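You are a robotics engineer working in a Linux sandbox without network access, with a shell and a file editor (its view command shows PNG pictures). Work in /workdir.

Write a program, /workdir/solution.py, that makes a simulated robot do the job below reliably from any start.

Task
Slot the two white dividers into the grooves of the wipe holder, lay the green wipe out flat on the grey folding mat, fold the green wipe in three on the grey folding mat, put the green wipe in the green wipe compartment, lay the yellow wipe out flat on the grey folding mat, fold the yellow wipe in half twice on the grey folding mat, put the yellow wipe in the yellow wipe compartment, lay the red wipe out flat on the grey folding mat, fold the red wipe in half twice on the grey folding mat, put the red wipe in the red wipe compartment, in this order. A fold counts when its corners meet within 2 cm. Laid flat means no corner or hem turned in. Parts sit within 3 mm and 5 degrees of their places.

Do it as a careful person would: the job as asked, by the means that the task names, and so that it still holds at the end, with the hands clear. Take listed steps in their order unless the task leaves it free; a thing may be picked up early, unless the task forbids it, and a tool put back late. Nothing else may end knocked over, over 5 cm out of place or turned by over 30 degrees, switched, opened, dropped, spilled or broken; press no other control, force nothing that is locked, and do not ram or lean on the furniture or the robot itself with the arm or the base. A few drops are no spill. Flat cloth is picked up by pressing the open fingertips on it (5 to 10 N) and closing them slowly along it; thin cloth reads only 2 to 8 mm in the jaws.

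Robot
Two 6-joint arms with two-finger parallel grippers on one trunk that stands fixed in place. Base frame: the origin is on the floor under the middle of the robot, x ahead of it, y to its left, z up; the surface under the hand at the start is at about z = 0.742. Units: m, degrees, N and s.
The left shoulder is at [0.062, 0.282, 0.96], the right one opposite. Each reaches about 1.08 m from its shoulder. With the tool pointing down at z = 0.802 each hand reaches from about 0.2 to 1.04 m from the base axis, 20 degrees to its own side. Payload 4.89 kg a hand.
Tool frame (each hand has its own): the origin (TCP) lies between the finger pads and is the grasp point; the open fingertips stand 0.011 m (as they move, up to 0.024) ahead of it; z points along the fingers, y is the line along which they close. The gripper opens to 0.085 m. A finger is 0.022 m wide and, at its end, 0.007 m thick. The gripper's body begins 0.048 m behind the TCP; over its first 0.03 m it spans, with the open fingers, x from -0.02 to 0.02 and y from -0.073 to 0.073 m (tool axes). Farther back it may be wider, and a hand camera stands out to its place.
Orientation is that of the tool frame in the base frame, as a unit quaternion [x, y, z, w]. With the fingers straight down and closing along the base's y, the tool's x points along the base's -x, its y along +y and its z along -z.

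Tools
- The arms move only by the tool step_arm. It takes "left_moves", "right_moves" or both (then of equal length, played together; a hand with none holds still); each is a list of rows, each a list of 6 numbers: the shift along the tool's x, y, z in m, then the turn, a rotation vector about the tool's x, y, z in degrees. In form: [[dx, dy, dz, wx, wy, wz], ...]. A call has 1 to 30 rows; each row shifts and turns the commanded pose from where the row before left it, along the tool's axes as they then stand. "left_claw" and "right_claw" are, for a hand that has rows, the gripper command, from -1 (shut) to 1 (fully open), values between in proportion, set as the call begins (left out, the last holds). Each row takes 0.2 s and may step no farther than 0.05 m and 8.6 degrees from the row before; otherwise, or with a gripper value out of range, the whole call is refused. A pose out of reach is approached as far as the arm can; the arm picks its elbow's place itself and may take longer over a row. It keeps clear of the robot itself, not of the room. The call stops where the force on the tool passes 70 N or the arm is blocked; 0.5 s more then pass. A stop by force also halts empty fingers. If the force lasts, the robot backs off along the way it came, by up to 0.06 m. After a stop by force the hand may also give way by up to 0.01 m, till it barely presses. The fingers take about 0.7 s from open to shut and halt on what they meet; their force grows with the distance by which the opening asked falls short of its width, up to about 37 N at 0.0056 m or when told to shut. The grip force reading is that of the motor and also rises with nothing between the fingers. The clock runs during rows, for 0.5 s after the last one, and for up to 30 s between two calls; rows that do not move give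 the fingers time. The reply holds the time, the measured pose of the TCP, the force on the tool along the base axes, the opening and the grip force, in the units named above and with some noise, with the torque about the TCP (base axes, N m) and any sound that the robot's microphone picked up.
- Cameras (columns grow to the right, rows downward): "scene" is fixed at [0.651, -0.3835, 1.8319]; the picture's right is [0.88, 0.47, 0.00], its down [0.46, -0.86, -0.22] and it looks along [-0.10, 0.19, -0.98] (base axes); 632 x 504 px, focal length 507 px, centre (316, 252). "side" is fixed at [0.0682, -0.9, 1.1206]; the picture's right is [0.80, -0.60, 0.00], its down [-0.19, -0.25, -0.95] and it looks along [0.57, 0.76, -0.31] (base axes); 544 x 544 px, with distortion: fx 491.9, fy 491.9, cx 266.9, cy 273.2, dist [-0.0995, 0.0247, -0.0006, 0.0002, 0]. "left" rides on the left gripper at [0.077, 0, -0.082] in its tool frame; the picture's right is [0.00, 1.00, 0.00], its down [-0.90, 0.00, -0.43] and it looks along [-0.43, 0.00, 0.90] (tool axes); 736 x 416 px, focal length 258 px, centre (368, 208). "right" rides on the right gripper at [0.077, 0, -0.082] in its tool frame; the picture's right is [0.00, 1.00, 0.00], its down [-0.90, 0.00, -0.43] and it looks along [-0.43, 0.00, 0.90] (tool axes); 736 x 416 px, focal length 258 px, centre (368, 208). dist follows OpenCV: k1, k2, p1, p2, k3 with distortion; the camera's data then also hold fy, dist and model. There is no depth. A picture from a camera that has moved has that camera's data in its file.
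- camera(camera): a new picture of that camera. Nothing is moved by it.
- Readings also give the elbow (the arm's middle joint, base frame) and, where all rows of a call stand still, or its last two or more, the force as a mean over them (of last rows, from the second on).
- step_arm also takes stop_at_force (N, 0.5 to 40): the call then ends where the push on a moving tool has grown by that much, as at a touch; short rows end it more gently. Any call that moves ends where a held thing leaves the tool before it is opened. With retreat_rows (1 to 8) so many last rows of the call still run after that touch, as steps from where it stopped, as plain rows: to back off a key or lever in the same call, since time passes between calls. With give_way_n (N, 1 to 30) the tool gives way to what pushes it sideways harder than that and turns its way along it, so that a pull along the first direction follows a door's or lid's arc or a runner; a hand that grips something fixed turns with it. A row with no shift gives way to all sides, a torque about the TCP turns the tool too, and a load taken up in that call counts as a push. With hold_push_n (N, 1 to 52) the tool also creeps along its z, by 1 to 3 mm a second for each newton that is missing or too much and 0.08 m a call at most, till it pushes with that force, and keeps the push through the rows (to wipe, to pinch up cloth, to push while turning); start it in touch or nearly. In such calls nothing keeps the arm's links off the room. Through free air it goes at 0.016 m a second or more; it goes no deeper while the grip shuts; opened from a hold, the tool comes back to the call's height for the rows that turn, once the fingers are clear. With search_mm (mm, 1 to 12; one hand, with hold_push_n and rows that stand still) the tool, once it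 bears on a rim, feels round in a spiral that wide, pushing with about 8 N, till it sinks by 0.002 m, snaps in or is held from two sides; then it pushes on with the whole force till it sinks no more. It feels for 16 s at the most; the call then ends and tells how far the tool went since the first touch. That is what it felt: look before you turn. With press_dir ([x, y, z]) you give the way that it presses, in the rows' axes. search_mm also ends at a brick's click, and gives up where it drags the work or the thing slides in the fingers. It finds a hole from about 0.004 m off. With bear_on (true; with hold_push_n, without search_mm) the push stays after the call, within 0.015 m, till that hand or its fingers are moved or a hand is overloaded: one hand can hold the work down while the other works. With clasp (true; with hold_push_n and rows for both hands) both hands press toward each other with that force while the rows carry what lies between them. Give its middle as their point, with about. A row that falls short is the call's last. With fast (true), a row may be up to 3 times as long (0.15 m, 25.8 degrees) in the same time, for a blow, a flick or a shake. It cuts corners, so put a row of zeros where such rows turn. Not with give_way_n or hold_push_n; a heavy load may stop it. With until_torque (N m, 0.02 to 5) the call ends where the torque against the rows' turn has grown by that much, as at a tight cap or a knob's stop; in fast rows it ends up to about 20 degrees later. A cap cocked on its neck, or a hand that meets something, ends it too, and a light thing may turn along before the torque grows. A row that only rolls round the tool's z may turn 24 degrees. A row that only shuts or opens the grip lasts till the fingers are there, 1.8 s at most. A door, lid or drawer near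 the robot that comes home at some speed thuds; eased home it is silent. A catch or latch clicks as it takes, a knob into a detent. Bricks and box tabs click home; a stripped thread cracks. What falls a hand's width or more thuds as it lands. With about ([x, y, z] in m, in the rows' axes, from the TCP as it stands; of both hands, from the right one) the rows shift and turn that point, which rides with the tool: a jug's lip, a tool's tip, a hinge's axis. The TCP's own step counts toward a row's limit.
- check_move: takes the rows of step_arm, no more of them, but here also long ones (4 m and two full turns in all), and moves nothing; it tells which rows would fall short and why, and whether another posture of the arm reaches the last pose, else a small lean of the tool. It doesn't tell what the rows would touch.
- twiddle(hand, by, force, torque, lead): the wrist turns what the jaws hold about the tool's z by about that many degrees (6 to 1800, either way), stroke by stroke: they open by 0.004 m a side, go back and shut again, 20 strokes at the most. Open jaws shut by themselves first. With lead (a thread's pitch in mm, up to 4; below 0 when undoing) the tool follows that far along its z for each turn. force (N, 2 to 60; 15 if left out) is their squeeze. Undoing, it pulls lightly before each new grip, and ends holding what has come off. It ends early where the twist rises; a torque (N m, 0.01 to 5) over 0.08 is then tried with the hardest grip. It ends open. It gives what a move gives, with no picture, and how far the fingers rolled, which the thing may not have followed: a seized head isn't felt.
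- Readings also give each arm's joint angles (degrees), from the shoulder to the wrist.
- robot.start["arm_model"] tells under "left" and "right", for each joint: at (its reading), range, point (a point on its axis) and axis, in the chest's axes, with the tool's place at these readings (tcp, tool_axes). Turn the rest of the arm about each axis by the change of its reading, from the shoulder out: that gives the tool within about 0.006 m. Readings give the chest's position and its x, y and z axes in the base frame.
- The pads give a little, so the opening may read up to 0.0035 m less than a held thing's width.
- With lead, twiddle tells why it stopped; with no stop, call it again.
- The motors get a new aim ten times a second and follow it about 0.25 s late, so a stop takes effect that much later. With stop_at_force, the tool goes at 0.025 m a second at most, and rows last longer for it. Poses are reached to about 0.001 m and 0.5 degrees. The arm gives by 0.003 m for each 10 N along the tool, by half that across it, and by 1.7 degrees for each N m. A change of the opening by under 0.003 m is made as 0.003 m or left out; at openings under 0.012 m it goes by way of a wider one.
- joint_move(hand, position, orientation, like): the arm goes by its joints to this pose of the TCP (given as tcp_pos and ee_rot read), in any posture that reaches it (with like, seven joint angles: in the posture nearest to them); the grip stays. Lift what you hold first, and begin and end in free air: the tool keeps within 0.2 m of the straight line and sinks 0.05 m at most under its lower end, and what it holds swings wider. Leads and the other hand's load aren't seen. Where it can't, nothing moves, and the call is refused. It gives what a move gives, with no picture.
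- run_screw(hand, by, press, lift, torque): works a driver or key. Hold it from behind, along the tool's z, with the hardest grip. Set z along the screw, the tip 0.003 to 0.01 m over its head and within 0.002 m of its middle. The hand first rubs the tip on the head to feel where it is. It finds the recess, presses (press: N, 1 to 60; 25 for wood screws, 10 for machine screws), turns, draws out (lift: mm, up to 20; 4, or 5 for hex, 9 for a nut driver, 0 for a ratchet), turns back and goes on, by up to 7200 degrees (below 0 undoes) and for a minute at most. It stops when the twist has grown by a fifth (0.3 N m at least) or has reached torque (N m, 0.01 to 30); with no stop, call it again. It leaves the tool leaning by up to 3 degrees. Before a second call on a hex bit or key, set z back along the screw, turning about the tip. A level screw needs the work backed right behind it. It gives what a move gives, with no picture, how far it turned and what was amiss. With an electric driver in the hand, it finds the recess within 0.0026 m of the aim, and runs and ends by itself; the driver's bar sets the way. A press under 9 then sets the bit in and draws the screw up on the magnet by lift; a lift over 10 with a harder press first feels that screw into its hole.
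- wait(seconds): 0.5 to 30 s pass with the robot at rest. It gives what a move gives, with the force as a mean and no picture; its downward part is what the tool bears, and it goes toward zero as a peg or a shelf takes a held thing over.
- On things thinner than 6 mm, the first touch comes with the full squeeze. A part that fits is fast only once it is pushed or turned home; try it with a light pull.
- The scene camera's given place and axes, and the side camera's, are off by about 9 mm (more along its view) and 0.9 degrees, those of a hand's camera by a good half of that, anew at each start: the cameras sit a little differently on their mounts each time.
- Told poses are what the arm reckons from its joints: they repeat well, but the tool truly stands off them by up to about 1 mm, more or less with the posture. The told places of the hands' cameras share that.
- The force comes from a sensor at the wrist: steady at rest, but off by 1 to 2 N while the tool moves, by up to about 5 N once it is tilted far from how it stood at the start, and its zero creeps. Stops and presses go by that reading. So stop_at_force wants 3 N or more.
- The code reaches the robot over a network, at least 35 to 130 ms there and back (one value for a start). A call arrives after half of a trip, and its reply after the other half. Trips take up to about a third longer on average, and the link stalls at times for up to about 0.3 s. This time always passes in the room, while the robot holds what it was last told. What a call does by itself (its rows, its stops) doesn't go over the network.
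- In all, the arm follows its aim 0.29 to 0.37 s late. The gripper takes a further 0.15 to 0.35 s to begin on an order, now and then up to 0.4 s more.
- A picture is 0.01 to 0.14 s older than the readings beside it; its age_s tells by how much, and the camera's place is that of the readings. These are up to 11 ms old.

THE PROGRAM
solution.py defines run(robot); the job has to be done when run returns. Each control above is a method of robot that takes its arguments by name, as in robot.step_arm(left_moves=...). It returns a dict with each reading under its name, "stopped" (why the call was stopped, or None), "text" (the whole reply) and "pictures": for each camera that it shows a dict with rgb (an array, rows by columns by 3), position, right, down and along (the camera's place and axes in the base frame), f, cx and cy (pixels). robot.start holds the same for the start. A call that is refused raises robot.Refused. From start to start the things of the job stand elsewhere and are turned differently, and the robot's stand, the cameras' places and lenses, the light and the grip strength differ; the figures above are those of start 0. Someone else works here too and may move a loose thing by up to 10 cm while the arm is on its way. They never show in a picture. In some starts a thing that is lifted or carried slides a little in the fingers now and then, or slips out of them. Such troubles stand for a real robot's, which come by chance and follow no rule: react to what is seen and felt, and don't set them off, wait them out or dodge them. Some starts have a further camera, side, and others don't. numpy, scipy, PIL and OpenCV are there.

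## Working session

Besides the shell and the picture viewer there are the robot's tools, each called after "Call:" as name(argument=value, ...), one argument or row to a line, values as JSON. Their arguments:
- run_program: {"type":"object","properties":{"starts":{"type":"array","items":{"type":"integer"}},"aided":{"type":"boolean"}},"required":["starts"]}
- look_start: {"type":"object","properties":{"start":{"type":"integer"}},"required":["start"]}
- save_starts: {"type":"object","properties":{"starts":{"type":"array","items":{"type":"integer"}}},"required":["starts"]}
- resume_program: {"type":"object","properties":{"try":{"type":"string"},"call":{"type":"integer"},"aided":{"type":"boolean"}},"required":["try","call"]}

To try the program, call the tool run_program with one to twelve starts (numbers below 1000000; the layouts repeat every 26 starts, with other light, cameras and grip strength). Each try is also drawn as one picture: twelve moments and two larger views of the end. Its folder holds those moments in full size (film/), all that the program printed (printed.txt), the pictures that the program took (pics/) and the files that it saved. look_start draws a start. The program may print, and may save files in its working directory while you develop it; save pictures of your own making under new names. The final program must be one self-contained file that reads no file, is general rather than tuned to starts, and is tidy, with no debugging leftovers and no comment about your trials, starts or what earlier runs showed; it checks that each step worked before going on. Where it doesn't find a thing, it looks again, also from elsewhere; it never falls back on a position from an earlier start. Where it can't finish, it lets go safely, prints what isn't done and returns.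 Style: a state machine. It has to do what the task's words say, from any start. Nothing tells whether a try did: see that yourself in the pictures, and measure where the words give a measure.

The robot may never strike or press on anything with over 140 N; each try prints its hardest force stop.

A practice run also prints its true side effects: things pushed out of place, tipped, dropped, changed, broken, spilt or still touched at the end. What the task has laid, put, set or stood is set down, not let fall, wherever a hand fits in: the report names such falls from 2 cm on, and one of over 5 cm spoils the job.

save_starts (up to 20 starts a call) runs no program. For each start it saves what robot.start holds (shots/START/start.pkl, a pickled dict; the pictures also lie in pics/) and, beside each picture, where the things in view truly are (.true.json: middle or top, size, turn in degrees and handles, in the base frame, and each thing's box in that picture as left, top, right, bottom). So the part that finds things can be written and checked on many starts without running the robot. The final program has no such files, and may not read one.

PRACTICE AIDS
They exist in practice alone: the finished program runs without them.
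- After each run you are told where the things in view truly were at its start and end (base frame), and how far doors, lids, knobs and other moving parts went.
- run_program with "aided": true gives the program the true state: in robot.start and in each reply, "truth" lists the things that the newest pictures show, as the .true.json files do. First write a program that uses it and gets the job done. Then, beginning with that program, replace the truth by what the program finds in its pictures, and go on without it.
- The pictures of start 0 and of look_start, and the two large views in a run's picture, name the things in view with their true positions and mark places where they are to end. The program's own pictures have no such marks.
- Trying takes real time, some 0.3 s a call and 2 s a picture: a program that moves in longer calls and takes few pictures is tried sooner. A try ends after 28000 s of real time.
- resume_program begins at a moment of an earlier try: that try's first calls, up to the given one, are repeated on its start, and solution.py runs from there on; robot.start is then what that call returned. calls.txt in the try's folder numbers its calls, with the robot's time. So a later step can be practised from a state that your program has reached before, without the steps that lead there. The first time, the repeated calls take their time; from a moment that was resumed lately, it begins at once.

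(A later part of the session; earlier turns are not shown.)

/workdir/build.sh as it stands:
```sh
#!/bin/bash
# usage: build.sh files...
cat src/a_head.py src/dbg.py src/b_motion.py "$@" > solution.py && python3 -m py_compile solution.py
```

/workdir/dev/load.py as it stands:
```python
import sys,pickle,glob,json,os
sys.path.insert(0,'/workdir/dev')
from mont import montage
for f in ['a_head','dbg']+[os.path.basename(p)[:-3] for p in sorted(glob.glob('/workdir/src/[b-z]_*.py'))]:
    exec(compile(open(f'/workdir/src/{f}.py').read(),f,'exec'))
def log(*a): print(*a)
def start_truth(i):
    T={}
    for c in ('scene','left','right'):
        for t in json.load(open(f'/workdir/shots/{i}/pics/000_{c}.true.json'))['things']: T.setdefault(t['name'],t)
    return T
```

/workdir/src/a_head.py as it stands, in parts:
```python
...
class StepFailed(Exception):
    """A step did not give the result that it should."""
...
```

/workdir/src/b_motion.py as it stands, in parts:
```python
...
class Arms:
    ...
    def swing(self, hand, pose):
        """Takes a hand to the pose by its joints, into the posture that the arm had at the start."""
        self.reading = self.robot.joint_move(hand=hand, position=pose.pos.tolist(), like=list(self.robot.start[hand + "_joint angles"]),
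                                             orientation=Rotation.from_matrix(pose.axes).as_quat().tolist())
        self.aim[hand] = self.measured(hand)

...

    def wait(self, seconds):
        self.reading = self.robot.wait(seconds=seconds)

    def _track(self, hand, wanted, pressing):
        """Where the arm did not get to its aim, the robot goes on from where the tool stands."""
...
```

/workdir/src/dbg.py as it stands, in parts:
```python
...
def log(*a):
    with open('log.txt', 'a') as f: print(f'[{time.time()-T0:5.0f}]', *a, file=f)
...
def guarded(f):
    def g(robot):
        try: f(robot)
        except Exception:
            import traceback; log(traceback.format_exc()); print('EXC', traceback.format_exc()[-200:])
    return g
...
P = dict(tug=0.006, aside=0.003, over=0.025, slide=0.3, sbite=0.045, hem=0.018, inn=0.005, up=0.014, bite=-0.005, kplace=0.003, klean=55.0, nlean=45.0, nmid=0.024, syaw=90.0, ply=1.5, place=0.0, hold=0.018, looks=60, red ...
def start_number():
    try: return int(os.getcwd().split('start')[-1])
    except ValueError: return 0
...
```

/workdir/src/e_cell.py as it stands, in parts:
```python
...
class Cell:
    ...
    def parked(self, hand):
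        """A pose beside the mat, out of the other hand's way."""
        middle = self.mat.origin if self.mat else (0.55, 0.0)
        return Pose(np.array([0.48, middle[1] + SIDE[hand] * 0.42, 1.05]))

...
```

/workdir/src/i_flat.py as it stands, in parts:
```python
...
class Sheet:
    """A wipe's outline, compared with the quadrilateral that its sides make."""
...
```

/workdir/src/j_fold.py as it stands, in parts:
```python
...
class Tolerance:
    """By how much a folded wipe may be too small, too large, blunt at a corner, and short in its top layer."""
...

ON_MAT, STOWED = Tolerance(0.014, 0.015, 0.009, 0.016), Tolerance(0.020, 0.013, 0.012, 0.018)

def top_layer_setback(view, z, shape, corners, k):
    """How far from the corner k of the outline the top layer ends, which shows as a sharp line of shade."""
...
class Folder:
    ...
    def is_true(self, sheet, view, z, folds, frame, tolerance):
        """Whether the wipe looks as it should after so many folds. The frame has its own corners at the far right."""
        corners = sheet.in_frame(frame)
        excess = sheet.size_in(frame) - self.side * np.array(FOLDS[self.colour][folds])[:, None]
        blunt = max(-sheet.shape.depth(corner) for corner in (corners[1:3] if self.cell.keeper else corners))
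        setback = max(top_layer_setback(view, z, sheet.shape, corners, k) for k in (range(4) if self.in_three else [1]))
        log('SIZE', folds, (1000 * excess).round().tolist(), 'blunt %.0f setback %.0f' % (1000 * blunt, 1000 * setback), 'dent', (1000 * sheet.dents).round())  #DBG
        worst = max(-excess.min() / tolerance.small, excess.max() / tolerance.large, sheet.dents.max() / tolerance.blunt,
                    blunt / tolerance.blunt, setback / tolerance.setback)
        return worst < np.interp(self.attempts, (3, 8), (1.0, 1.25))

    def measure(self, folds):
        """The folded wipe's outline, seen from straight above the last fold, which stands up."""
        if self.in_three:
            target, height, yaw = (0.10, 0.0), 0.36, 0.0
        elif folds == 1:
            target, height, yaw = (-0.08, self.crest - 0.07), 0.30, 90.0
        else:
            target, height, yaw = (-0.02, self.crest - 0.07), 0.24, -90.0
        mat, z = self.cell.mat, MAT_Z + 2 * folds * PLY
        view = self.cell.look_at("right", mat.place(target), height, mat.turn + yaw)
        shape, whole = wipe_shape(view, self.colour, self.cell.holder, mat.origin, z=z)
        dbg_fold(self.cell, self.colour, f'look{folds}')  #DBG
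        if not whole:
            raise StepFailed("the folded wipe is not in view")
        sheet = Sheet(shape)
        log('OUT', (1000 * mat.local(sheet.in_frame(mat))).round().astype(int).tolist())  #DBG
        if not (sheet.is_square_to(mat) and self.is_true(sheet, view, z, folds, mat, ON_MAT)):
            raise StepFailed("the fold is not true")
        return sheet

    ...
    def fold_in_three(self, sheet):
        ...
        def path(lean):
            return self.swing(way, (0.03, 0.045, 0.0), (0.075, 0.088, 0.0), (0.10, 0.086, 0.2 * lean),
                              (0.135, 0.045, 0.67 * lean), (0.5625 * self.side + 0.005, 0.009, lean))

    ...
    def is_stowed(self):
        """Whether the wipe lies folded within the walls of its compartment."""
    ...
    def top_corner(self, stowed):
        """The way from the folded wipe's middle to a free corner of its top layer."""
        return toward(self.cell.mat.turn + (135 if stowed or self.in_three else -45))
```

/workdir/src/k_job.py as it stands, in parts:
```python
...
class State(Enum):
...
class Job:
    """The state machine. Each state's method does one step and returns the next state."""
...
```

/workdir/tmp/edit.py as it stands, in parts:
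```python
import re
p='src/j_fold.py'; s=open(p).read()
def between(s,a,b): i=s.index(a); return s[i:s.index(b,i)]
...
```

View /workdir/tmp/v.png

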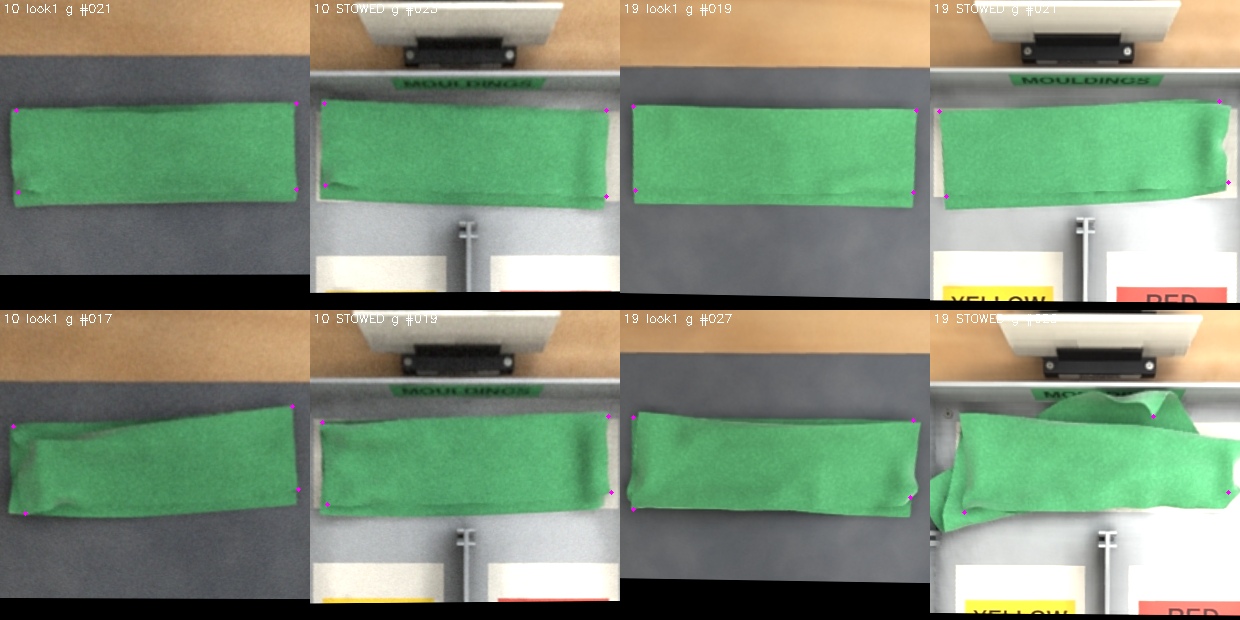

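```bash
cd /workdir; python3 - <<'E'
def sub(f,a,b):
    s=open(f).read(); assert s.count(a)==1,(f,a,s.count(a)); open(f,'w').write(s.replace(a,b))
f='src/j_fold.py'
sub(f,"ON_MAT, STOWED = Tolerance(0.014, 0.015, 0.009, 0.016), Tolerance(0.020, 0.013, 0.012, 0.018)","""OVERHANGING = Tolerance(0.024, 0.012, 0.0095, 0.017)
ON_MAT = Tolerance(0.014, 0.0155, 0.0095, 0.016)
STOWED = Tolerance(0.020, 0.013, 0.012, 0.018)""")
sub(f,"""        setback = max(top_layer_setback(view, z, sheet.shape, corners, k) for k in (range(4) if self.in_three else [1]))
""","""        setback = max(top_layer_setback(view, z, sheet.shape, corners, k) for k in (range(4) if self.in_three else [1]))
        setback -= 0.005 if self.in_three else 0.0      # the bulge of the fold that a hem is laid against
""")
sub(f,"""        sheet = Sheet(shape)
        log('OUT'""","""        sheet, tolerance = Sheet(shape), OVERHANGING if self.cell.keeper else ON_MAT
        log('OUT'""")
sub(f,"folds, mat, ON_MAT)","folds, mat, tolerance)")
sub(f,"0.5625 * self.side + 0.005","0.5625 * self.side + 0.009")
sub('src/b_motion.py',"""    def wait(self, seconds):
        self.reading = self.robot.wait(seconds=seconds)

""","")
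E
cat > dev/one.py <<'E'

class OneJob(Job):
    forced = False
    def next_thing(self):
        if not P.get('dividers'): self.slots = []
        P['colour'] = self.colours[0] if self.colours else None
        return Job.next_thing(self)
    def inspect_wipe(self):
        if self.cell.arms.reading['t'] > P.get('until', 1e9): return State.DONE
        return Job.inspect_wipe(self)
    def fold(self):
        if self.folder.attempts >= P.get('tries', 1) or self.cell.arms.reading['t'] > P.get('until', 1e9): return State.DONE
        return Job.fold(self)
    def check_fold(self):
        following = Job.check_fold(self)
        if P.get('force') == self.folds and not self.forced:
            self.forced = True
            raise StepFailed('forced')
        return following
    def stow(self):
        return Job.stow(self) if P.get('stow', True) else State.DONE
    def check_stowed(self):
        if P.get('force') == 'stowed' and not self.forced:
            self.forced = True
            log('OK?', self.folder.is_stowed(), 'forced')
            self.flattener.top_corner = self.folder.top_corner(stowed=True)
            return State.INSPECT_WIPE
        return Job.check_stowed(self)
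def run(robot):
    k = start_number()
    job = OneJob(robot)
    job.colours, extra = PLAN[k]
    P.update(extra)
    if P.get('swing'):
        job.cell.arms.swing('left', job.cell.parked('left')); log('SWING', job.cell.arms.aim['left'])
    job.run()
run = guarded(run)
E
cat > dev/plan.py <<'E'
PLAN = {k: (['green'], dict(force='stowed', until=370, dividers=k in (8, 2, 9))) for k in (8, 14, 2, 9, 22, 25)}
PLAN.update({16: (['yellow'], dict(force='stowed', until=400, dividers=True)), 18: (['red'], dict(force='stowed', until=400, dividers=True)),
             21: (['yellow'], dict(force=1, until=300, tries=2, swing=True)), 0: (['red'], dict(force=1, until=300, tries=2)),
             19: (['yellow'], dict(force=2, until=300, tries=2)), 24: (['red'], dict(force=2, until=300, tries=2))})
E
./build.sh src/[c-k]_*.py dev/plan.py dev/one.py
```

```text
(no output)
```

Call:
run_program(
  starts=[8,14,2,9,22,25,16,18,21,0,19,24],
  aided=true,
)

```text
start 8: the program ran to its end; ended at 324 s after 196 calls; force stops 0; side effects: none; picture: runs/125_start8/film.png
truly, at the start (base frame, m): white divider middle [0.701, -0.315, 0.78], turned -90.0 degrees; white divider middle [0.745, -0.315, 0.78], turned -90.0 degrees; green wipe middle [0.755, 0.122, 0.756], its own corners [[0.782, 0.16, 0.741], [0.712, 0.221, 0.763], [0.699, 0.025, 0.741], [0.831, 0.019, 0.745]], 33% lying open; grey folding mat top [0.488, 0.045, 0.741], turned -90.0 degrees; green wipe compartment top [0.594, -0.323, 0.744], turned -90.0 degrees; yellow wipe middle [0.431, 0.362, 0.756], its own corners [[0.416, 0.325, 0.741], [0.477, 0.258, 0.759], [0.478, 0.458, 0.741], [0.368, 0.451, 0.741]], 34% lying open; yellow wipe compartment top [0.432, -0.237, 0.744], turned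 -90.0 degrees; red wipe middle [0.689, 0.459, 0.755], its own corners [[0.654, 0.463, 0.741], [0.623, 0.381, 0.756], [0.783, 0.444, 0.741], [0.747, 0.572, 0.742]], 36% lying open; red wipe compartment top [0.432, -0.409, 0.744], turned -90.0 degrees
truly, at the end (base frame, m): white divider middle [0.523, -0.236, 0.772], turned -90.0 degrees; white divider middle [0.523, -0.409, 0.772], turned -90.0 degrees; green wipe middle [0.477, 0.062, 0.743], its own corners [[0.62, 0.195, 0.751], [0.611, -0.08, 0.742], [0.336, -0.069, 0.742], [0.348, 0.203, 0.742]], 100% lying open; grey folding mat top [0.488, 0.045, 0.741], turned -90.0 degrees; green wipe compartment top [0.594, -0.323, 0.744], turned -90.0 degrees; yellow wipe middle [0.431, 0.362, 0.756], its own corners [[0.416, 0.325, 0.741], [0.477, 0.258, 0.759], [0.478, 0.458, 0.741], [0.368, 0.451, 0.741]], 34% lying open; yellow wipe compartment top [0.432, -0.237, 0.744], turned -90.0 degrees; red wipe middle [0.689, 0.459, 0.755], its own corners [[0.654, 0.463, 0.741], [0.623, 0.381, 0.756], [0.783, 0.444, 0.741], [0.747, 0.572, 0.742]], 36% lying open; red wipe compartment top [0.432, -0.409, 0.744], turned -90.0 degrees
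check fold: the fold is not true
draw out: the pinch did not catch the wipe
Not done: the green wipe

start 14: the program ran to its end; ended at 396 s after 229 calls; force stops 0; side effects: none; picture: runs/125_start14/film.png
truly, at the start (base frame, m): white divider middle [0.901, -0.465, 0.78], turned -90.0 degrees; white divider middle [0.945, -0.465, 0.78], turned -90.0 degrees; green wipe middle [0.985, -0.047, 0.755], its own corners [[1.002, -0.011, 0.741], [0.937, 0.05, 0.761], [0.932, -0.134, 0.741], [1.046, -0.155, 0.744]], 32% lying open; grey folding mat top [0.688, -0.105, 0.741], turned -90.0 degrees; green wipe compartment top [0.794, -0.473, 0.744], turned -90.0 degrees; yellow wipe middle [0.605, 0.198, 0.759], its own corners [[0.567, 0.158, 0.741], [0.629, 0.104, 0.762], [0.689, 0.259, 0.741], [0.578, 0.287, 0.743]], 27% lying open; yellow wipe compartment top [0.632, -0.387, 0.744], turned -90.0 degrees; red wipe middle [0.891, 0.246, 0.757], its own corners [[0.861, 0.263, 0.741], [0.792, 0.205, 0.75], [0.973, 0.23, 0.742], [0.987, 0.302, 0.741]], 34% lying open; red wipe compartment top [0.632, -0.559, 0.744], turned -90.0 degrees
truly, at the end (base frame, m): white divider middle [0.901, -0.465, 0.78], turned -90.0 degrees; white divider middle [0.945, -0.465, 0.78], turned -90.0 degrees; green wipe middle [0.676, -0.099, 0.744], its own corners [[0.549, -0.238, 0.754], [0.544, 0.021, 0.759], [0.808, 0.041, 0.752], [0.803, -0.221, 0.742]], 95% lying open; grey folding mat top [0.688, -0.105, 0.741], turned -90.0 degrees; green wipe compartment top [0.794, -0.473, 0.744], turned -90.0 degrees; yellow wipe middle [0.604, 0.197, 0.759], its own corners [[0.566, 0.157, 0.741], [0.623, 0.101, 0.763], [0.689, 0.259, 0.741],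 [0.578, 0.287, 0.743]], 27% lying open; yellow wipe compartment top [0.632, -0.387, 0.744], turned -90.0 degrees; red wipe middle [0.891, 0.246, 0.757], its own corners [[0.861, 0.263, 0.741], [0.792, 0.205, 0.75], [0.973, 0.23, 0.742], [0.987, 0.302, 0.741]], 34% lying open; red wipe compartment top [0.632, -0.559, 0.744], turned -90.0 degrees
spread: the wipe slipped from the fingers
check fold: the fold is not true
Not done: the green wipe

start 2: the program ran to its end; ended at 372 s after 210 calls; force stops 0; side effects: none; picture: runs/125_start2/film.png
truly, at the start (base frame, m): white divider middle [0.751, -0.465, 0.78], turned -90.0 degrees; white divider middle [0.795, -0.465, 0.78], turned -90.0 degrees; green wipe middle [0.819, -0.05, 0.757], its own corners [[0.842, -0.022, 0.741], [0.789, 0.05, 0.756], [0.741, -0.131, 0.741], [0.886, -0.163, 0.742]], 36% lying open; grey folding mat top [0.538, -0.105, 0.741], turned -90.0 degrees; green wipe compartment top [0.644, -0.473, 0.744], turned -90.0 degrees; yellow wipe middle [0.497, 0.294, 0.757], its own corners [[0.483, 0.26, 0.741], [0.556, 0.209, 0.759], [0.536, 0.397, 0.741], [0.422, 0.389, 0.744]], 30% lying open; yellow wipe compartment top [0.482, -0.387, 0.744], turned -90.0 degrees; red wipe middle [0.749, 0.25, 0.756], its own corners [[0.721, 0.272, 0.741], [0.647, 0.233, 0.752], [0.825, 0.172, 0.741], [0.873, 0.306, 0.744]], 35% lying open; red wipe compartment top [0.482, -0.559, 0.744], turned -90.0 degrees
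truly, at the end (base frame, m): white divider middle [0.573, -0.387, 0.772], turned -90.0 degrees; white divider middle [0.574, -0.559, 0.772], turned -90.0 degrees; green wipe middle [0.532, -0.093, 0.744], its own corners [[0.664, -0.227, 0.757], [0.4, -0.22, 0.742], [0.392, 0.044, 0.743], [0.664, 0.025, 0.755]], 97% lying open; grey folding mat top [0.538, -0.105, 0.741], turned -90.0 degrees; green wipe compartment top [0.644, -0.473, 0.744], turned -90.0 degrees; yellow wipe middle [0.497, 0.294, 0.757], its own corners [[0.483, 0.26, 0.741], [0.556, 0.209, 0.759], [0.536, 0.397, 0.741], [0.422, 0.389, 0.744]], 30% lying open; yellow wipe compartment top [0.482, -0.387, 0.744], turned -90.0 degrees; red wipe middle [0.749, 0.25, 0.756], its own corners [[0.721, 0.272, 0.741], [0.647, 0.233, 0.752], [0.825, 0.172, 0.741], [0.873, 0.306, 0.744]], 35% lying open; red wipe compartment top [0.482, -0.559, 0.744], turned -90.0 degrees
check fold: the fold is not true
Not done: the green wipe

start 9: the program ran to its end; ended at 379 s after 207 calls; force stops 0; side effects: none; picture: runs/125_start9/film.png
truly, at the start (base frame, m): white divider middle [0.851, -0.315, 0.78], turned -90.0 degrees; white divider middle [0.895, -0.315, 0.78], turned -90.0 degrees; green wipe middle [0.945, 0.1, 0.756], its own corners [[0.969, 0.131, 0.741], [0.907, 0.194, 0.763], [0.848, 0.034, 0.741], [0.963, -0.002, 0.745]], 31% lying open; grey folding mat top [0.638, 0.045, 0.741], turned -90.0 degrees; green wipe compartment top [0.744, -0.323, 0.744], turned -90.0 degrees; yellow wipe middle [0.548, 0.394, 0.756], its own corners [[0.52, 0.358, 0.741], [0.583, 0.293, 0.75], [0.608, 0.481, 0.741], [0.471, 0.508, 0.744]], 36% lying open; yellow wipe compartment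 top [0.582, -0.237, 0.744], turned -90.0 degrees; red wipe middle [0.806, 0.421, 0.756], its own corners [[0.778, 0.449, 0.741], [0.701, 0.412, 0.753], [0.884, 0.385, 0.742], [0.916, 0.487, 0.746]], 35% lying open; red wipe compartment top [0.582, -0.409, 0.744], turned -90.0 degrees
truly, at the end (base frame, m): white divider middle [0.673, -0.237, 0.772], turned -90.0 degrees; white divider middle [0.673, -0.409, 0.772], turned -90.0 degrees; green wipe middle [0.66, 0.162, 0.753], its own corners [[0.728, 0.099, 0.753], [0.758, 0.18, 0.742], [0.586, 0.11, 0.752], [0.584, 0.075, 0.78]], 34% lying open; grey folding mat top [0.638, 0.045, 0.741], turned -90.0 degrees; green wipe compartment top [0.744, -0.323, 0.744], turned -90.0 degrees; yellow wipe middle [0.548, 0.394, 0.756], its own corners [[0.52, 0.358, 0.741], [0.583, 0.293, 0.75], [0.608, 0.481, 0.741], [0.471, 0.508, 0.744]], 36% lying open; yellow wipe compartment top [0.582, -0.237, 0.744], turned -90.0 degrees; red wipe middle [0.806, 0.421, 0.756], its own corners [[0.778, 0.449, 0.741], [0.701, 0.412, 0.753], [0.884, 0.385, 0.742], [0.916, 0.487, 0.746]], 35% lying open; red wipe compartment top [0.582, -0.409, 0.744], turned -90.0 degrees
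Not done: the green wipe

start 22: the program ran to its end; ended at 271 s after 153 calls; force stops 0; side effects: none; picture: runs/125_start22/film.png
truly, at the start (base frame, m): white divider middle [0.701, -0.365, 0.78], turned -90.0 degrees; white divider middle [0.745, -0.365, 0.78], turned -90.0 degrees; green wipe middle [0.773, 0.044, 0.754], its own corners [[0.785, 0.085, 0.741], [0.719, 0.136, 0.751], [0.746, -0.054, 0.741], [0.843, -0.058, 0.743]], 34% lying open; grey folding mat top [0.488, -0.005, 0.741], turned -90.0 degrees; green wipe compartment top [0.594, -0.373, 0.744], turned -90.0 degrees; yellow wipe middle [0.43, 0.308, 0.756], its own corners [[0.41, 0.272, 0.741], [0.478, 0.209, 0.756], [0.455, 0.411, 0.741], [0.35, 0.363, 0.742]], 28% lying open; yellow wipe compartment top [0.432, -0.287, 0.744], turned -90.0 degrees; red wipe middle [0.723, 0.383, 0.755], its own corners [[0.694, 0.367, 0.741], [0.645, 0.306, 0.748], [0.828, 0.4, 0.741], [0.799, 0.49, 0.742]], 35% lying open; red wipe compartment top [0.432, -0.459, 0.744], turned -90.0 degrees
truly, at the end (base frame, m): white divider middle [0.701, -0.365, 0.78], turned -90.0 degrees; white divider middle [0.745, -0.365, 0.78], turned -90.0 degrees; green wipe middle [0.501, -0.011, 0.743], its own corners [[0.38, -0.157, 0.753], [0.352, 0.107, 0.752], [0.624, 0.137, 0.742], [0.649, -0.129, 0.757]], 99% lying open; grey folding mat top [0.488, -0.005, 0.741], turned -90.0 degrees; green wipe compartment top [0.594, -0.373, 0.744], turned -90.0 degrees; yellow wipe middle [0.43, 0.308, 0.756], its own corners [[0.41, 0.272, 0.741], [0.478, 0.209, 0.756], [0.455, 0.411, 0.741], [0.35, 0.363, 0.742]], 28% lying open; yellow wipe compartment top [0.432, -0.287, 0.744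], turned -90.0 degrees; red wipe middle [0.723, 0.383, 0.755], its own corners [[0.694, 0.367, 0.741], [0.645, 0.306, 0.748], [0.828, 0.4, 0.741], [0.799, 0.49, 0.742]], 35% lying open; red wipe compartment top [0.432, -0.459, 0.744], turned -90.0 degrees
Not done: the green wipe

start 25: the program ran to its end; ended at 276 s after 167 calls; force stops 0; side effects: none; picture: runs/125_start25/film.png
truly, at the start (base frame, m): white divider middle [0.801, -0.415, 0.78], turned -90.0 degrees; white divider middle [0.845, -0.415, 0.78], turned -90.0 degrees; green wipe middle [0.884, -0.012, 0.754], its own corners [[0.921, 0.024, 0.741], [0.871, 0.094, 0.754], [0.845, -0.086, 0.741], [0.919, -0.132, 0.743]], 34% lying open; grey folding mat top [0.588, -0.055, 0.741], turned -90.0 degrees; green wipe compartment top [0.694, -0.423, 0.744], turned -90.0 degrees; yellow wipe middle [0.515, 0.273, 0.758], its own corners [[0.486, 0.245, 0.741], [0.527, 0.172, 0.756], [0.548, 0.354, 0.741], [0.473, 0.37, 0.742]], 26% lying open; yellow wipe compartment top [0.532, -0.337, 0.744], turned -90.0 degrees; red wipe middle [0.769, 0.358, 0.755], its own corners [[0.744, 0.371, 0.741], [0.663, 0.355, 0.746], [0.847, 0.315, 0.741], [0.867, 0.367, 0.741]], 34% lying open; red wipe compartment top [0.532, -0.509, 0.744], turned -90.0 degrees
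truly, at the end (base frame, m): white divider middle [0.801, -0.415, 0.78], turned -90.0 degrees; white divider middle [0.845, -0.415, 0.78], turned -90.0 degrees; green wipe middle [0.602, -0.053, 0.743], its own corners [[0.729, 0.095, 0.749], [0.458, 0.077, 0.742], [0.474, -0.199, 0.742], [0.736, -0.173, 0.76]], 98% lying open; grey folding mat top [0.588, -0.055, 0.741], turned -90.0 degrees; green wipe compartment top [0.694, -0.423, 0.744], turned -90.0 degrees; yellow wipe middle [0.515, 0.273, 0.758], its own corners [[0.486, 0.245, 0.741], [0.527, 0.172, 0.756], [0.548, 0.354, 0.741], [0.473, 0.37, 0.742]], 26% lying open; yellow wipe compartment top [0.532, -0.337, 0.744], turned -90.0 degrees; red wipe middle [0.769, 0.358, 0.755], its own corners [[0.744, 0.371, 0.741], [0.663, 0.355, 0.746], [0.847, 0.315, 0.741], [0.867, 0.367, 0.741]], 34% lying open; red wipe compartment top [0.532, -0.509, 0.744], turned -90.0 degrees
Not done: the green wipe

start 16: the program ran to its end; ended at 405 s after 225 calls; force stops 0; side effects: none; picture: runs/125_start16/film.png
truly, at the start (base frame, m): white divider middle [0.751, -0.415, 0.78], turned -90.0 degrees; white divider middle [0.795, -0.415, 0.78], turned -90.0 degrees; green wipe middle [0.833, 0.011, 0.755], its own corners [[0.855, 0.045, 0.741], [0.796, 0.107, 0.76], [0.802, -0.076, 0.741], [0.864, -0.091, 0.742]], 28% lying open; grey folding mat top [0.538, -0.055, 0.741], turned -90.0 degrees; green wipe compartment top [0.644, -0.423, 0.744], turned -90.0 degrees; yellow wipe middle [0.468, 0.311, 0.755], its own corners [[0.447, 0.272, 0.741], [0.517, 0.211, 0.76], [0.494, 0.398, 0.741], [0.442, 0.415, 0.741]], 32% lying open; yellow wipe compartment top [0.482, -0.337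, 0.744], turned -90.0 degrees; red wipe middle [0.738, 0.342, 0.755], its own corners [[0.705, 0.367, 0.741], [0.626, 0.329, 0.763], [0.787, 0.333, 0.751], [0.844, 0.374, 0.742]], 30% lying open; red wipe compartment top [0.482, -0.509, 0.744], turned -90.0 degrees
truly, at the end (base frame, m): white divider middle [0.573, -0.338, 0.772], turned -90.0 degrees; white divider middle [0.573, -0.51, 0.772], turned -90.0 degrees; green wipe middle [0.833, 0.011, 0.755], its own corners [[0.855, 0.045, 0.741], [0.796, 0.107, 0.76], [0.802, -0.076, 0.741], [0.864, -0.091, 0.742]], 28% lying open; grey folding mat top [0.538, -0.055, 0.741], turned -90.0 degrees; green wipe compartment top [0.644, -0.423, 0.744], turned -90.0 degrees; yellow wipe middle [0.525, -0.045, 0.743], its own corners [[0.381, 0.081, 0.746], [0.399, -0.192, 0.742], [0.665, -0.173, 0.755], [0.654, 0.1, 0.742]], 99% lying open; yellow wipe compartment top [0.482, -0.337, 0.744], turned -90.0 degrees; red wipe middle [0.738, 0.342, 0.755], its own corners [[0.705, 0.367, 0.741], [0.626, 0.329, 0.763], [0.787, 0.333, 0.751], [0.844, 0.374, 0.742]], 30% lying open; red wipe compartment top [0.482, -0.509, 0.744], turned -90.0 degrees
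Not done: the yellow wipe

start 18: the program ran to its end; ended at 320 s after 191 calls; force stops 0; side effects: none; picture: runs/125_start18/film.png
truly, at the start (base frame, m): white divider middle [0.751, -0.465, 0.78], turned -90.0 degrees; white divider middle [0.795, -0.465, 0.78], turned -90.0 degrees; green wipe middle [0.809, 0.014, 0.756], its own corners [[0.836, 0.064, 0.742], [0.767, 0.113, 0.759], [0.816, -0.067, 0.741], [0.795, -0.077, 0.743]], 27% lying open; grey folding mat top [0.538, -0.105, 0.741], turned -90.0 degrees; green wipe compartment top [0.644, -0.473, 0.744], turned -90.0 degrees; yellow wipe middle [0.487, 0.198, 0.756], its own corners [[0.472, 0.166, 0.741], [0.526, 0.095, 0.749], [0.508, 0.287, 0.741], [0.406, 0.308, 0.742]], 35% lying open; yellow wipe compartment top [0.482, -0.387, 0.744], turned -90.0 degrees; red wipe middle [0.72, 0.24, 0.755], its own corners [[0.682, 0.263, 0.741], [0.62, 0.193, 0.756], [0.81, 0.2, 0.741], [0.819, 0.316, 0.742]], 33% lying open; red wipe compartment top [0.482, -0.559, 0.744], turned -90.0 degrees
truly, at the end (base frame, m): white divider middle [0.573, -0.387, 0.772], turned -90.0 degrees; white divider middle [0.573, -0.559, 0.772], turned -90.0 degrees; green wipe middle [0.809, 0.014, 0.756], its own corners [[0.836, 0.064, 0.742], [0.767, 0.113, 0.759], [0.816, -0.067, 0.741], [0.795, -0.077, 0.743]], 27% lying open; grey folding mat top [0.538, -0.105, 0.741], turned -90.0 degrees; green wipe compartment top [0.644, -0.473, 0.744], turned -90.0 degrees; yellow wipe middle [0.487, 0.198, 0.756], its own corners [[0.473, 0.166, 0.741], [0.526, 0.095, 0.749], [0.508, 0.287, 0.741], [0.406, 0.308, 0.742]], 35% lying open; yellow wipe compartment top [0.482, -0.387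, 0.744], turned -90.0 degrees; red wipe middle [0.532, -0.098, 0.743], its own corners [[0.398, -0.238, 0.746], [0.67, -0.231, 0.753], [0.663, 0.042, 0.754], [0.394, 0.033, 0.745]], 98% lying open; red wipe compartment top [0.482, -0.559, 0.744], turned -90.0 degrees
Not done: the red wipe

start 21: the program ran to its end; ended at 374 s after 224 calls; force stops 0; side effects: none; picture: runs/125_start21/film.png
truly, at the start (base frame, m): white divider middle [0.851, -0.365, 0.78], turned -90.0 degrees; white divider middle [0.895, -0.365, 0.78], turned -90.0 degrees; green wipe middle [0.923, 0.057, 0.754], its own corners [[0.944, 0.098, 0.741], [0.878, 0.157, 0.761], [0.896, -0.043, 0.741], [0.954, -0.046, 0.741]], 30% lying open; grey folding mat top [0.638, -0.005, 0.741], turned -90.0 degrees; green wipe compartment top [0.744, -0.373, 0.744], turned -90.0 degrees; yellow wipe middle [0.555, 0.335, 0.756], its own corners [[0.538, 0.313, 0.741], [0.575, 0.232, 0.75], [0.593, 0.413, 0.741], [0.548, 0.436, 0.741]], 32% lying open; yellow wipe compartment top [0.582, -0.287, 0.744], turned -90.0 degrees; red wipe middle [0.871, 0.384, 0.755], its own corners [[0.839, 0.396, 0.741], [0.788, 0.325, 0.756], [0.967, 0.337, 0.741], [0.955, 0.495, 0.745]], 37% lying open; red wipe compartment top [0.582, -0.459, 0.744], turned -90.0 degrees
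truly, at the end (base frame, m): white divider middle [0.851, -0.365, 0.78], turned -90.0 degrees; white divider middle [0.895, -0.365, 0.78], turned -90.0 degrees; green wipe middle [0.923, 0.057, 0.754], its own corners [[0.944, 0.098, 0.741], [0.878, 0.157, 0.761], [0.896, -0.043, 0.741], [0.954, -0.046, 0.741]], 30% lying open; grey folding mat top [0.638, -0.005, 0.741], turned -90.0 degrees; green wipe compartment top [0.744, -0.373, 0.744], turned -90.0 degrees; yellow wipe middle [0.563, 0.056, 0.745], its own corners [[0.704, -0.006, 0.742], [0.433, 0.008, 0.751], [0.429, 0.001, 0.75], [0.693, -0.006, 0.762]], 49% lying open; yellow wipe compartment top [0.582, -0.287, 0.744], turned -90.0 degrees; red wipe middle [0.871, 0.384, 0.755], its own corners [[0.839, 0.396, 0.741], [0.788, 0.325, 0.756], [0.967, 0.337, 0.741], [0.955, 0.495, 0.745]], 37% lying open; red wipe compartment top [0.582, -0.459, 0.744], turned -90.0 degrees
check fold: forced
spread: the pinch did not catch the wipe
spread: the wipe slipped from the fingers
take corner: the fingers did not catch the corner
Not done: the yellow wipe

start 0: the program ran to its end; ended at 310 s after 178 calls; force stops 0; side effects: none; picture: runs/125_start0/film.png
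truly, at the start (base frame, m): white divider middle [0.751, -0.365, 0.78], turned -90.0 degrees; white divider middle [0.795, -0.365, 0.78], turned -90.0 degrees; green wipe middle [0.797, 0.071, 0.754], its own corners [[0.825, 0.111, 0.741], [0.758, 0.168, 0.753], [0.774, -0.025, 0.741], [0.88, 0.017, 0.743]], 29% lying open; grey folding mat top [0.538, -0.005, 0.741], turned -90.0 degrees; green wipe compartment top [0.644, -0.373, 0.744], turned -90.0 degrees; yellow wipe middle [0.503, 0.321, 0.756], its own corners [[0.481, 0.269, 0.741], [0.549, 0.222, 0.754], [0.501, 0.393, 0.744], [0.45, 0.409, 0.741]], 35% lying open; yellow wipe compartment top [0.482, -0.287, 0.744], turned -90.0 degrees; red wipe middle [0.726, 0.407, 0.757], its own corners [[0.687, 0.435, 0.741], [0.633, 0.367, 0.76], [0.809, 0.396, 0.741], [0.765, 0.482, 0.743]], 26% lying open; red wipe compartment top [0.482, -0.459, 0.744], turned -90.0 degrees
truly, at the end (base frame, m): white divider middle [0.751, -0.365, 0.78], turned -90.0 degrees; white divider middle [0.795, -0.365, 0.78], turned -90.0 degrees; green wipe middle [0.797, 0.071, 0.754], its own corners [[0.825, 0.111, 0.741], [0.758, 0.168, 0.753], [0.774, -0.025, 0.741], [0.88, 0.017, 0.743]], 29% lying open; grey folding mat top [0.538, -0.005, 0.741], turned -90.0 degrees; green wipe compartment top [0.644, -0.373, 0.744], turned -90.0 degrees; yellow wipe middle [0.503, 0.321, 0.756], its own corners [[0.481, 0.269, 0.741], [0.549, 0.222, 0.754], [0.501, 0.393, 0.744], [0.45, 0.409, 0.741]], 35% lying open; yellow wipe compartment top [0.482, -0.287, 0.744], turned -90.0 degrees; red wipe middle [0.639, 0.009, 0.751], its own corners [[0.693, -0.129, 0.742], [0.683, -0.115, 0.758], [0.619, 0.135, 0.75], [0.641, 0.099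, 0.781]], 36% lying open; red wipe compartment top [0.482, -0.459, 0.744], turned -90.0 degrees
check fold: forced
check fold: the folded wipe is not in view
Not done: the red wipe

start 19: the program ran to its end; ended at 313 s after 171 calls; force stops 0; side effects: none; picture: runs/125_start19/film.png
truly, at the start (base frame, m): white divider middle [0.851, -0.465, 0.78], turned -90.0 degrees; white divider middle [0.895, -0.465, 0.78], turned -90.0 degrees; green wipe middle [0.969, -0.031, 0.754], its own corners [[0.974, 0.008, 0.741], [0.905, 0.052, 0.756], [0.936, -0.126, 0.741], [1.061, -0.133, 0.742]], 34% lying open; grey folding mat top [0.638, -0.105, 0.741], turned -90.0 degrees; green wipe compartment top [0.744, -0.473, 0.744], turned -90.0 degrees; yellow wipe middle [0.587, 0.192, 0.756], its own corners [[0.573, 0.159, 0.741], [0.631, 0.101, 0.753], [0.638, 0.287, 0.741], [0.495, 0.291, 0.743]], 34% lying open; yellow wipe compartment top [0.582, -0.387, 0.744], turned -90.0 degrees; red wipe middle [0.883, 0.249, 0.755], its own corners [[0.842, 0.275, 0.741], [0.783, 0.221, 0.748], [0.967, 0.188, 0.741], [0.972, 0.299, 0.741]], 37% lying open; red wipe compartment top [0.582, -0.559, 0.744], turned -90.0 degrees
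truly, at the end (base frame, m): white divider middle [0.851, -0.465, 0.78], turned -90.0 degrees; white divider middle [0.895, -0.465, 0.78], turned -90.0 degrees; green wipe middle [0.969, -0.031, 0.754], its own corners [[0.974, 0.008, 0.741], [0.905, 0.052, 0.756], [0.936, -0.126, 0.741], [1.061, -0.133, 0.742]], 34% lying open; grey folding mat top [0.638, -0.105, 0.741], turned -90.0 degrees; green wipe compartment top [0.744, -0.473, 0.744], turned -90.0 degrees; yellow wipe middle [0.629, -0.089, 0.743], its own corners [[0.771, 0.037, 0.754], [0.505, 0.057, 0.743], [0.486, -0.218, 0.753], [0.759, -0.234, 0.745]], 98% lying open; yellow wipe compartment top [0.582, -0.387, 0.744], turned -90.0 degrees; red wipe middle [0.883, 0.249, 0.755], its own corners [[0.842, 0.275, 0.741], [0.783, 0.221, 0.748], [0.967, 0.188, 0.741], [0.972, 0.299, 0.741]], 37% lying open; red wipe compartment top [0.582, -0.559, 0.744], turned -90.0 degrees
check fold: forced
Not done: the yellow wipe

start 24: the program ran to its end; ended at 315 s after 176 calls; force stops 0; side effects: none; picture: runs/125_start24/film.png
truly, at the start (base frame, m): white divider middle [0.801, -0.465, 0.78], turned -90.0 degrees; white divider middle [0.845, -0.465, 0.78], turned -90.0 degrees; green wipe middle [0.909, 0.005, 0.755], its own corners [[0.916, 0.046, 0.741], [0.874, 0.11, 0.754], [0.9, -0.082, 0.745], [0.988, -0.037, 0.743]], 29% lying open; grey folding mat top [0.588, -0.105, 0.741], turned -90.0 degrees; green wipe compartment top [0.694, -0.473, 0.744], turned -90.0 degrees; yellow wipe middle [0.526, 0.265, 0.755], its own corners [[0.499, 0.227, 0.741], [0.56, 0.16, 0.755], [0.589, 0.354, 0.741], [0.443, 0.379, 0.743]], 38% lying open; yellow wipe compartment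 top [0.532, -0.387, 0.744], turned -90.0 degrees; red wipe middle [0.77, 0.24, 0.755], its own corners [[0.732, 0.263, 0.741], [0.67, 0.193, 0.756], [0.86, 0.2, 0.741], [0.869, 0.316, 0.742]], 33% lying open; red wipe compartment top [0.532, -0.559, 0.744], turned -90.0 degrees
truly, at the end (base frame, m): white divider middle [0.801, -0.465, 0.78], turned -90.0 degrees; white divider middle [0.845, -0.465, 0.78], turned -90.0 degrees; green wipe middle [0.909, 0.005, 0.755], its own corners [[0.916, 0.046, 0.741], [0.874, 0.11, 0.754], [0.9, -0.082, 0.745], [0.988, -0.037, 0.743]], 29% lying open; grey folding mat top [0.588, -0.105, 0.741], turned -90.0 degrees; green wipe compartment top [0.694, -0.473, 0.744], turned -90.0 degrees; yellow wipe middle [0.526, 0.265, 0.755], its own corners [[0.499, 0.227, 0.741], [0.56, 0.16, 0.755], [0.589, 0.354, 0.741], [0.443, 0.379, 0.743]], 38% lying open; yellow wipe compartment top [0.532, -0.387, 0.744], turned -90.0 degrees; red wipe middle [0.618, -0.085, 0.744], its own corners [[0.753, -0.217, 0.75], [0.746, 0.024, 0.742], [0.487, 0.054, 0.742], [0.487, -0.207, 0.764]], 95% lying open; red wipe compartment top [0.532, -0.559, 0.744], turned -90.0 degrees
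spread: the wipe slipped from the fingers
check fold: forced
spread: the wipe slipped from the fingers
spread: the pinch did not catch the wipe
Not done: the red wipe
```

```bash
cd /workdir; cat > dev/st.py <<'E'
"""compact state story: python3 dev/st.py RUN starts..."""
import sys,re
AB={'INSPECT_WIPE':'','DRAW_OUT':'D','SPREAD':'S','STROKE':'k','FOLD':'F','CHECK_FOLD':'c','TAKE_CORNER':'t','FOLD_AGAIN':'F2','STOW':'ST','CHECK_STOWED':'cs','SURVEY':'','TAKE_DIVIDER':'div','SLOT_DIVIDER':'','CHECK_SLOT':''}
for k in sys.argv[2:]:
    out=[]; col=None
    for l in open(f'runs/{sys.argv[1]}_start{k}/log.txt'):
        m=re.search(r"STATE (\w+) \[(?:'(.).*')?\] (\d+)",l)
        if m:
            if m.group(2)!=col and m.group(1)=='INSPECT_WIPE': col=m.group(2); out.append(f'|{col}@{m.group(3)}')
            if AB[m.group(1)]: out.append(AB[m.group(1)]+(f'@{m.group(3)}' if m.group(1)=='FOLD' else ''))
        m=re.search(r'FAILED (.*)',l)
        if m: out.append('!'+''.join(w[:4] for w in m.group(1).split()[1:4]))
        if 'LATE' in l: out.append('LATE')
        m=re.search(r'END (.*)',l)
        if m: out.append('END '+m.group(1))
    print(k,' '.join(out))
E
python3 dev/st.py 125 8 14 2 9 22 25 16 18 21 0 19 24; for k in 8 14 2 9 22 25; do echo $k; grep -h "TRUE \(look1\|STOWED\|turned\)\|SIZE\|lean \|OK?" runs/125_start$k/log.txt | cut -c9-120; done; python3 dev/sq.py 125 16 18 21 0 19 24; grep -h SWING runs/125_start21/log.txt; N=2 python3 dev/pick.py 125 '(look1|STOWED) g' 0.155 4 0.95 8 14 2 9 22 25
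```

```text
8 div div |g@77 D S S F@164 c !foldisnot D !pincdidnot D D D S F@322 END ['the green wipe'] 324
14 |g@10 D S !wipeslipfrom S S S S S F@243 c !foldisnot D S S S END ['the green wipe'] 395
2 div div |g@82 D S S F@182 c !foldisnot D S S S S F@369 END ['the green wipe'] 372
9 div div |g@84 D S S k S k S F@286 c ST cs D END ['the green wipe'] 379
22 |g@10 D S S F@115 c ST cs D S S F@269 END ['the green wipe'] 271
25 |g@9 D D S F@94 c ST cs D S S S F@274 END ['the green wipe'] 276
16 div div |y@83 D S S F@183 c t F2 c ST cs D S S S END ['the yellow wipe'] 405
18 div div |r@78 D S F@136 c t F2 c ST cs D S S F@318 END ['the red wipe'] 320
21 |y@12 D S F@77 c ! D S !pincdidnot D S !wipeslipfrom S S F@288 c t c t c t !fingdidnot END ['the yellow wipe'] 374
0 |r@9 D S S F@98 c ! D S F@189 c t F2 c !foldwipeis D S END ['the red wipe'] 310
19 |y@12 D S S F@106 c t F2 c ! D S S S END ['the yellow wipe'] 313
24 |r@11 D S !wipeslipfrom S F@108 c t F2 c ! D S !wipeslipfrom S S !pincdidnot S END ['the red wipe'] 315
8
lean 45
TRUE turned g 0.34 116,-130,1 126,145,8 48,152,7 49,-119,27 
TRUE look1 g 0.34 116,-130,1 126,145,8 48,152,7 49,-119,27 
SIZE 1 [[-12.0, 9.0], [7.0, 7.0]] blunt 8 setback 18 dent [2. 1. 1. 3.]
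14
lean 10
TRUE turned g 0.33 44,-121,19 46,140,27 110,154,2 118,-124,7 
TRUE look1 g 0.36 45,-118,20 53,141,24 110,154,2 119,-124,3 
SIZE 1 [[4.0, 5.0], [4.0, 5.0]] blunt 4 setback 18 dent [1. 1. 2. 1.]
2
lean 40
TRUE turned g 0.36 56,-128,17 30,140,9 108,148,1 129,-127,8 
TRUE look1 g 0.36 56,-128,17 30,140,9 108,148,1 129,-127,8 
SIZE 1 [[6.0, 4.0], [7.0, 2.0]] blunt 4 setback 22 dent [1. 1. 0. 1.]
9
lean 15
TRUE turned g 0.33 110,141,1 29,124,3 84,-147,6 155,-124,6 
TRUE look1 g 0.34 110,141,2 30,124,3 85,-148,6 155,-124,6 
SIZE 1 [[-6.0, 1.0], [12.0, 2.0]] blunt 6 setback 6 dent [2. 2. 4. 1.]
TRUE STOWED g 0.35 140,-200,12 71,-230,18 83,-498,9 169,-428,15 
SIZE -1 [[9.0, 15.0], [-7.0, 17.0]] blunt 29 setback 17 dent [ 1. 14.  8.  8.]
OK? False forced
22
lean 45
TRUE turned g 0.33 116,-123,5 55,-119,21 43,149,14 120,154,9 
TRUE look1 g 0.33 116,-123,5 55,-119,21 43,149,14 120,154,9 
SIZE 1 [[-10.0, 1.0], [1.0, 9.0]] blunt 4 setback 10 dent [1. 1. 1. 1.]
TRUE STOWED g 0.33 149,-496,4 93,-499,28 35,-241,12 115,-223,9 
SIZE -1 [[0.0, -13.0], [3.0, -7.0]] blunt 5 setback -2 dent [1. 1. 1. 1.]
OK? False forced
25
lean 30
TRUE turned g 0.35 30,148,15 115,156,10 115,-121,6 34,-126,7 
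TRUE look1 g 0.35 30,148,15 116,156,8 115,-121,4 34,-126,7 
SIZE 1 [[2.0, -2.0], [9.0, 8.0]] blunt 7 setback -0 dent [1. 3. 1. 3.]
TRUE STOWED g 0.42 78,-237,5 53,-205,57 155,-295,4 68,-497,4 max2d 41 3d 66
SIZE -1 [[107.0, 12.0], [-61.0, 67.0]] blunt 55 setback 28 dent [17. 20.  3. 29.]
OK? False forced
16 y z-13,-13 o22 f2.3 lo 4/9 [0,1,6 0,-1,8 1,0,15 -2,-2,14] n7.3 ST 8/11 [0,-3,7 0,3,9 -4,-4,17 0,0,16]
18 r z-16,-10 o22 f2.7 lo 6/14 [2,0,2 -2,0,9 -4,-1,15 0,0,12] n7.6 ST 8/14 [-3,-1,4 3,1,10 2,-5,17 2,3,12]
21 y z-3,1 FAIL:forced FAIL:the wipe slipped from the fing 
  y z19,20 o19 f1.5 
  y z7,8 o19 f2.0 
  y z6,7 o19 f1.5 FAIL:the fingers did not catch the 
0 r z-19,-13 FAIL:forced 
  r z-2,12 o12 f3.1 lo 57/57 [-15,24,1 15,-24,3 5,-20,16 3,-4,5] FAIL:the folded wipe is not in view
19 y z-13,-11 o25 f2.9 lo 4/13 [0,1,1 0,-1,10 -2,-3,14 0,0,14] FAIL:forced
24 FAIL:the wipe slipped from the fing r z-5,-5 o22 f2.4 lo 7/12 [0,0,1 0,0,9 5,4,12 -1,3,11] FAIL:forced FAIL:the wipe slipped from the fing
[    1] SWING Pose(pos=array([0.48  , 0.4202, 1.05  ]), yaw=np.float64(0.1145915208290127), lean=(np.float64(0.00011459140623204488), np.float64(-0.11459140623204486)))
```

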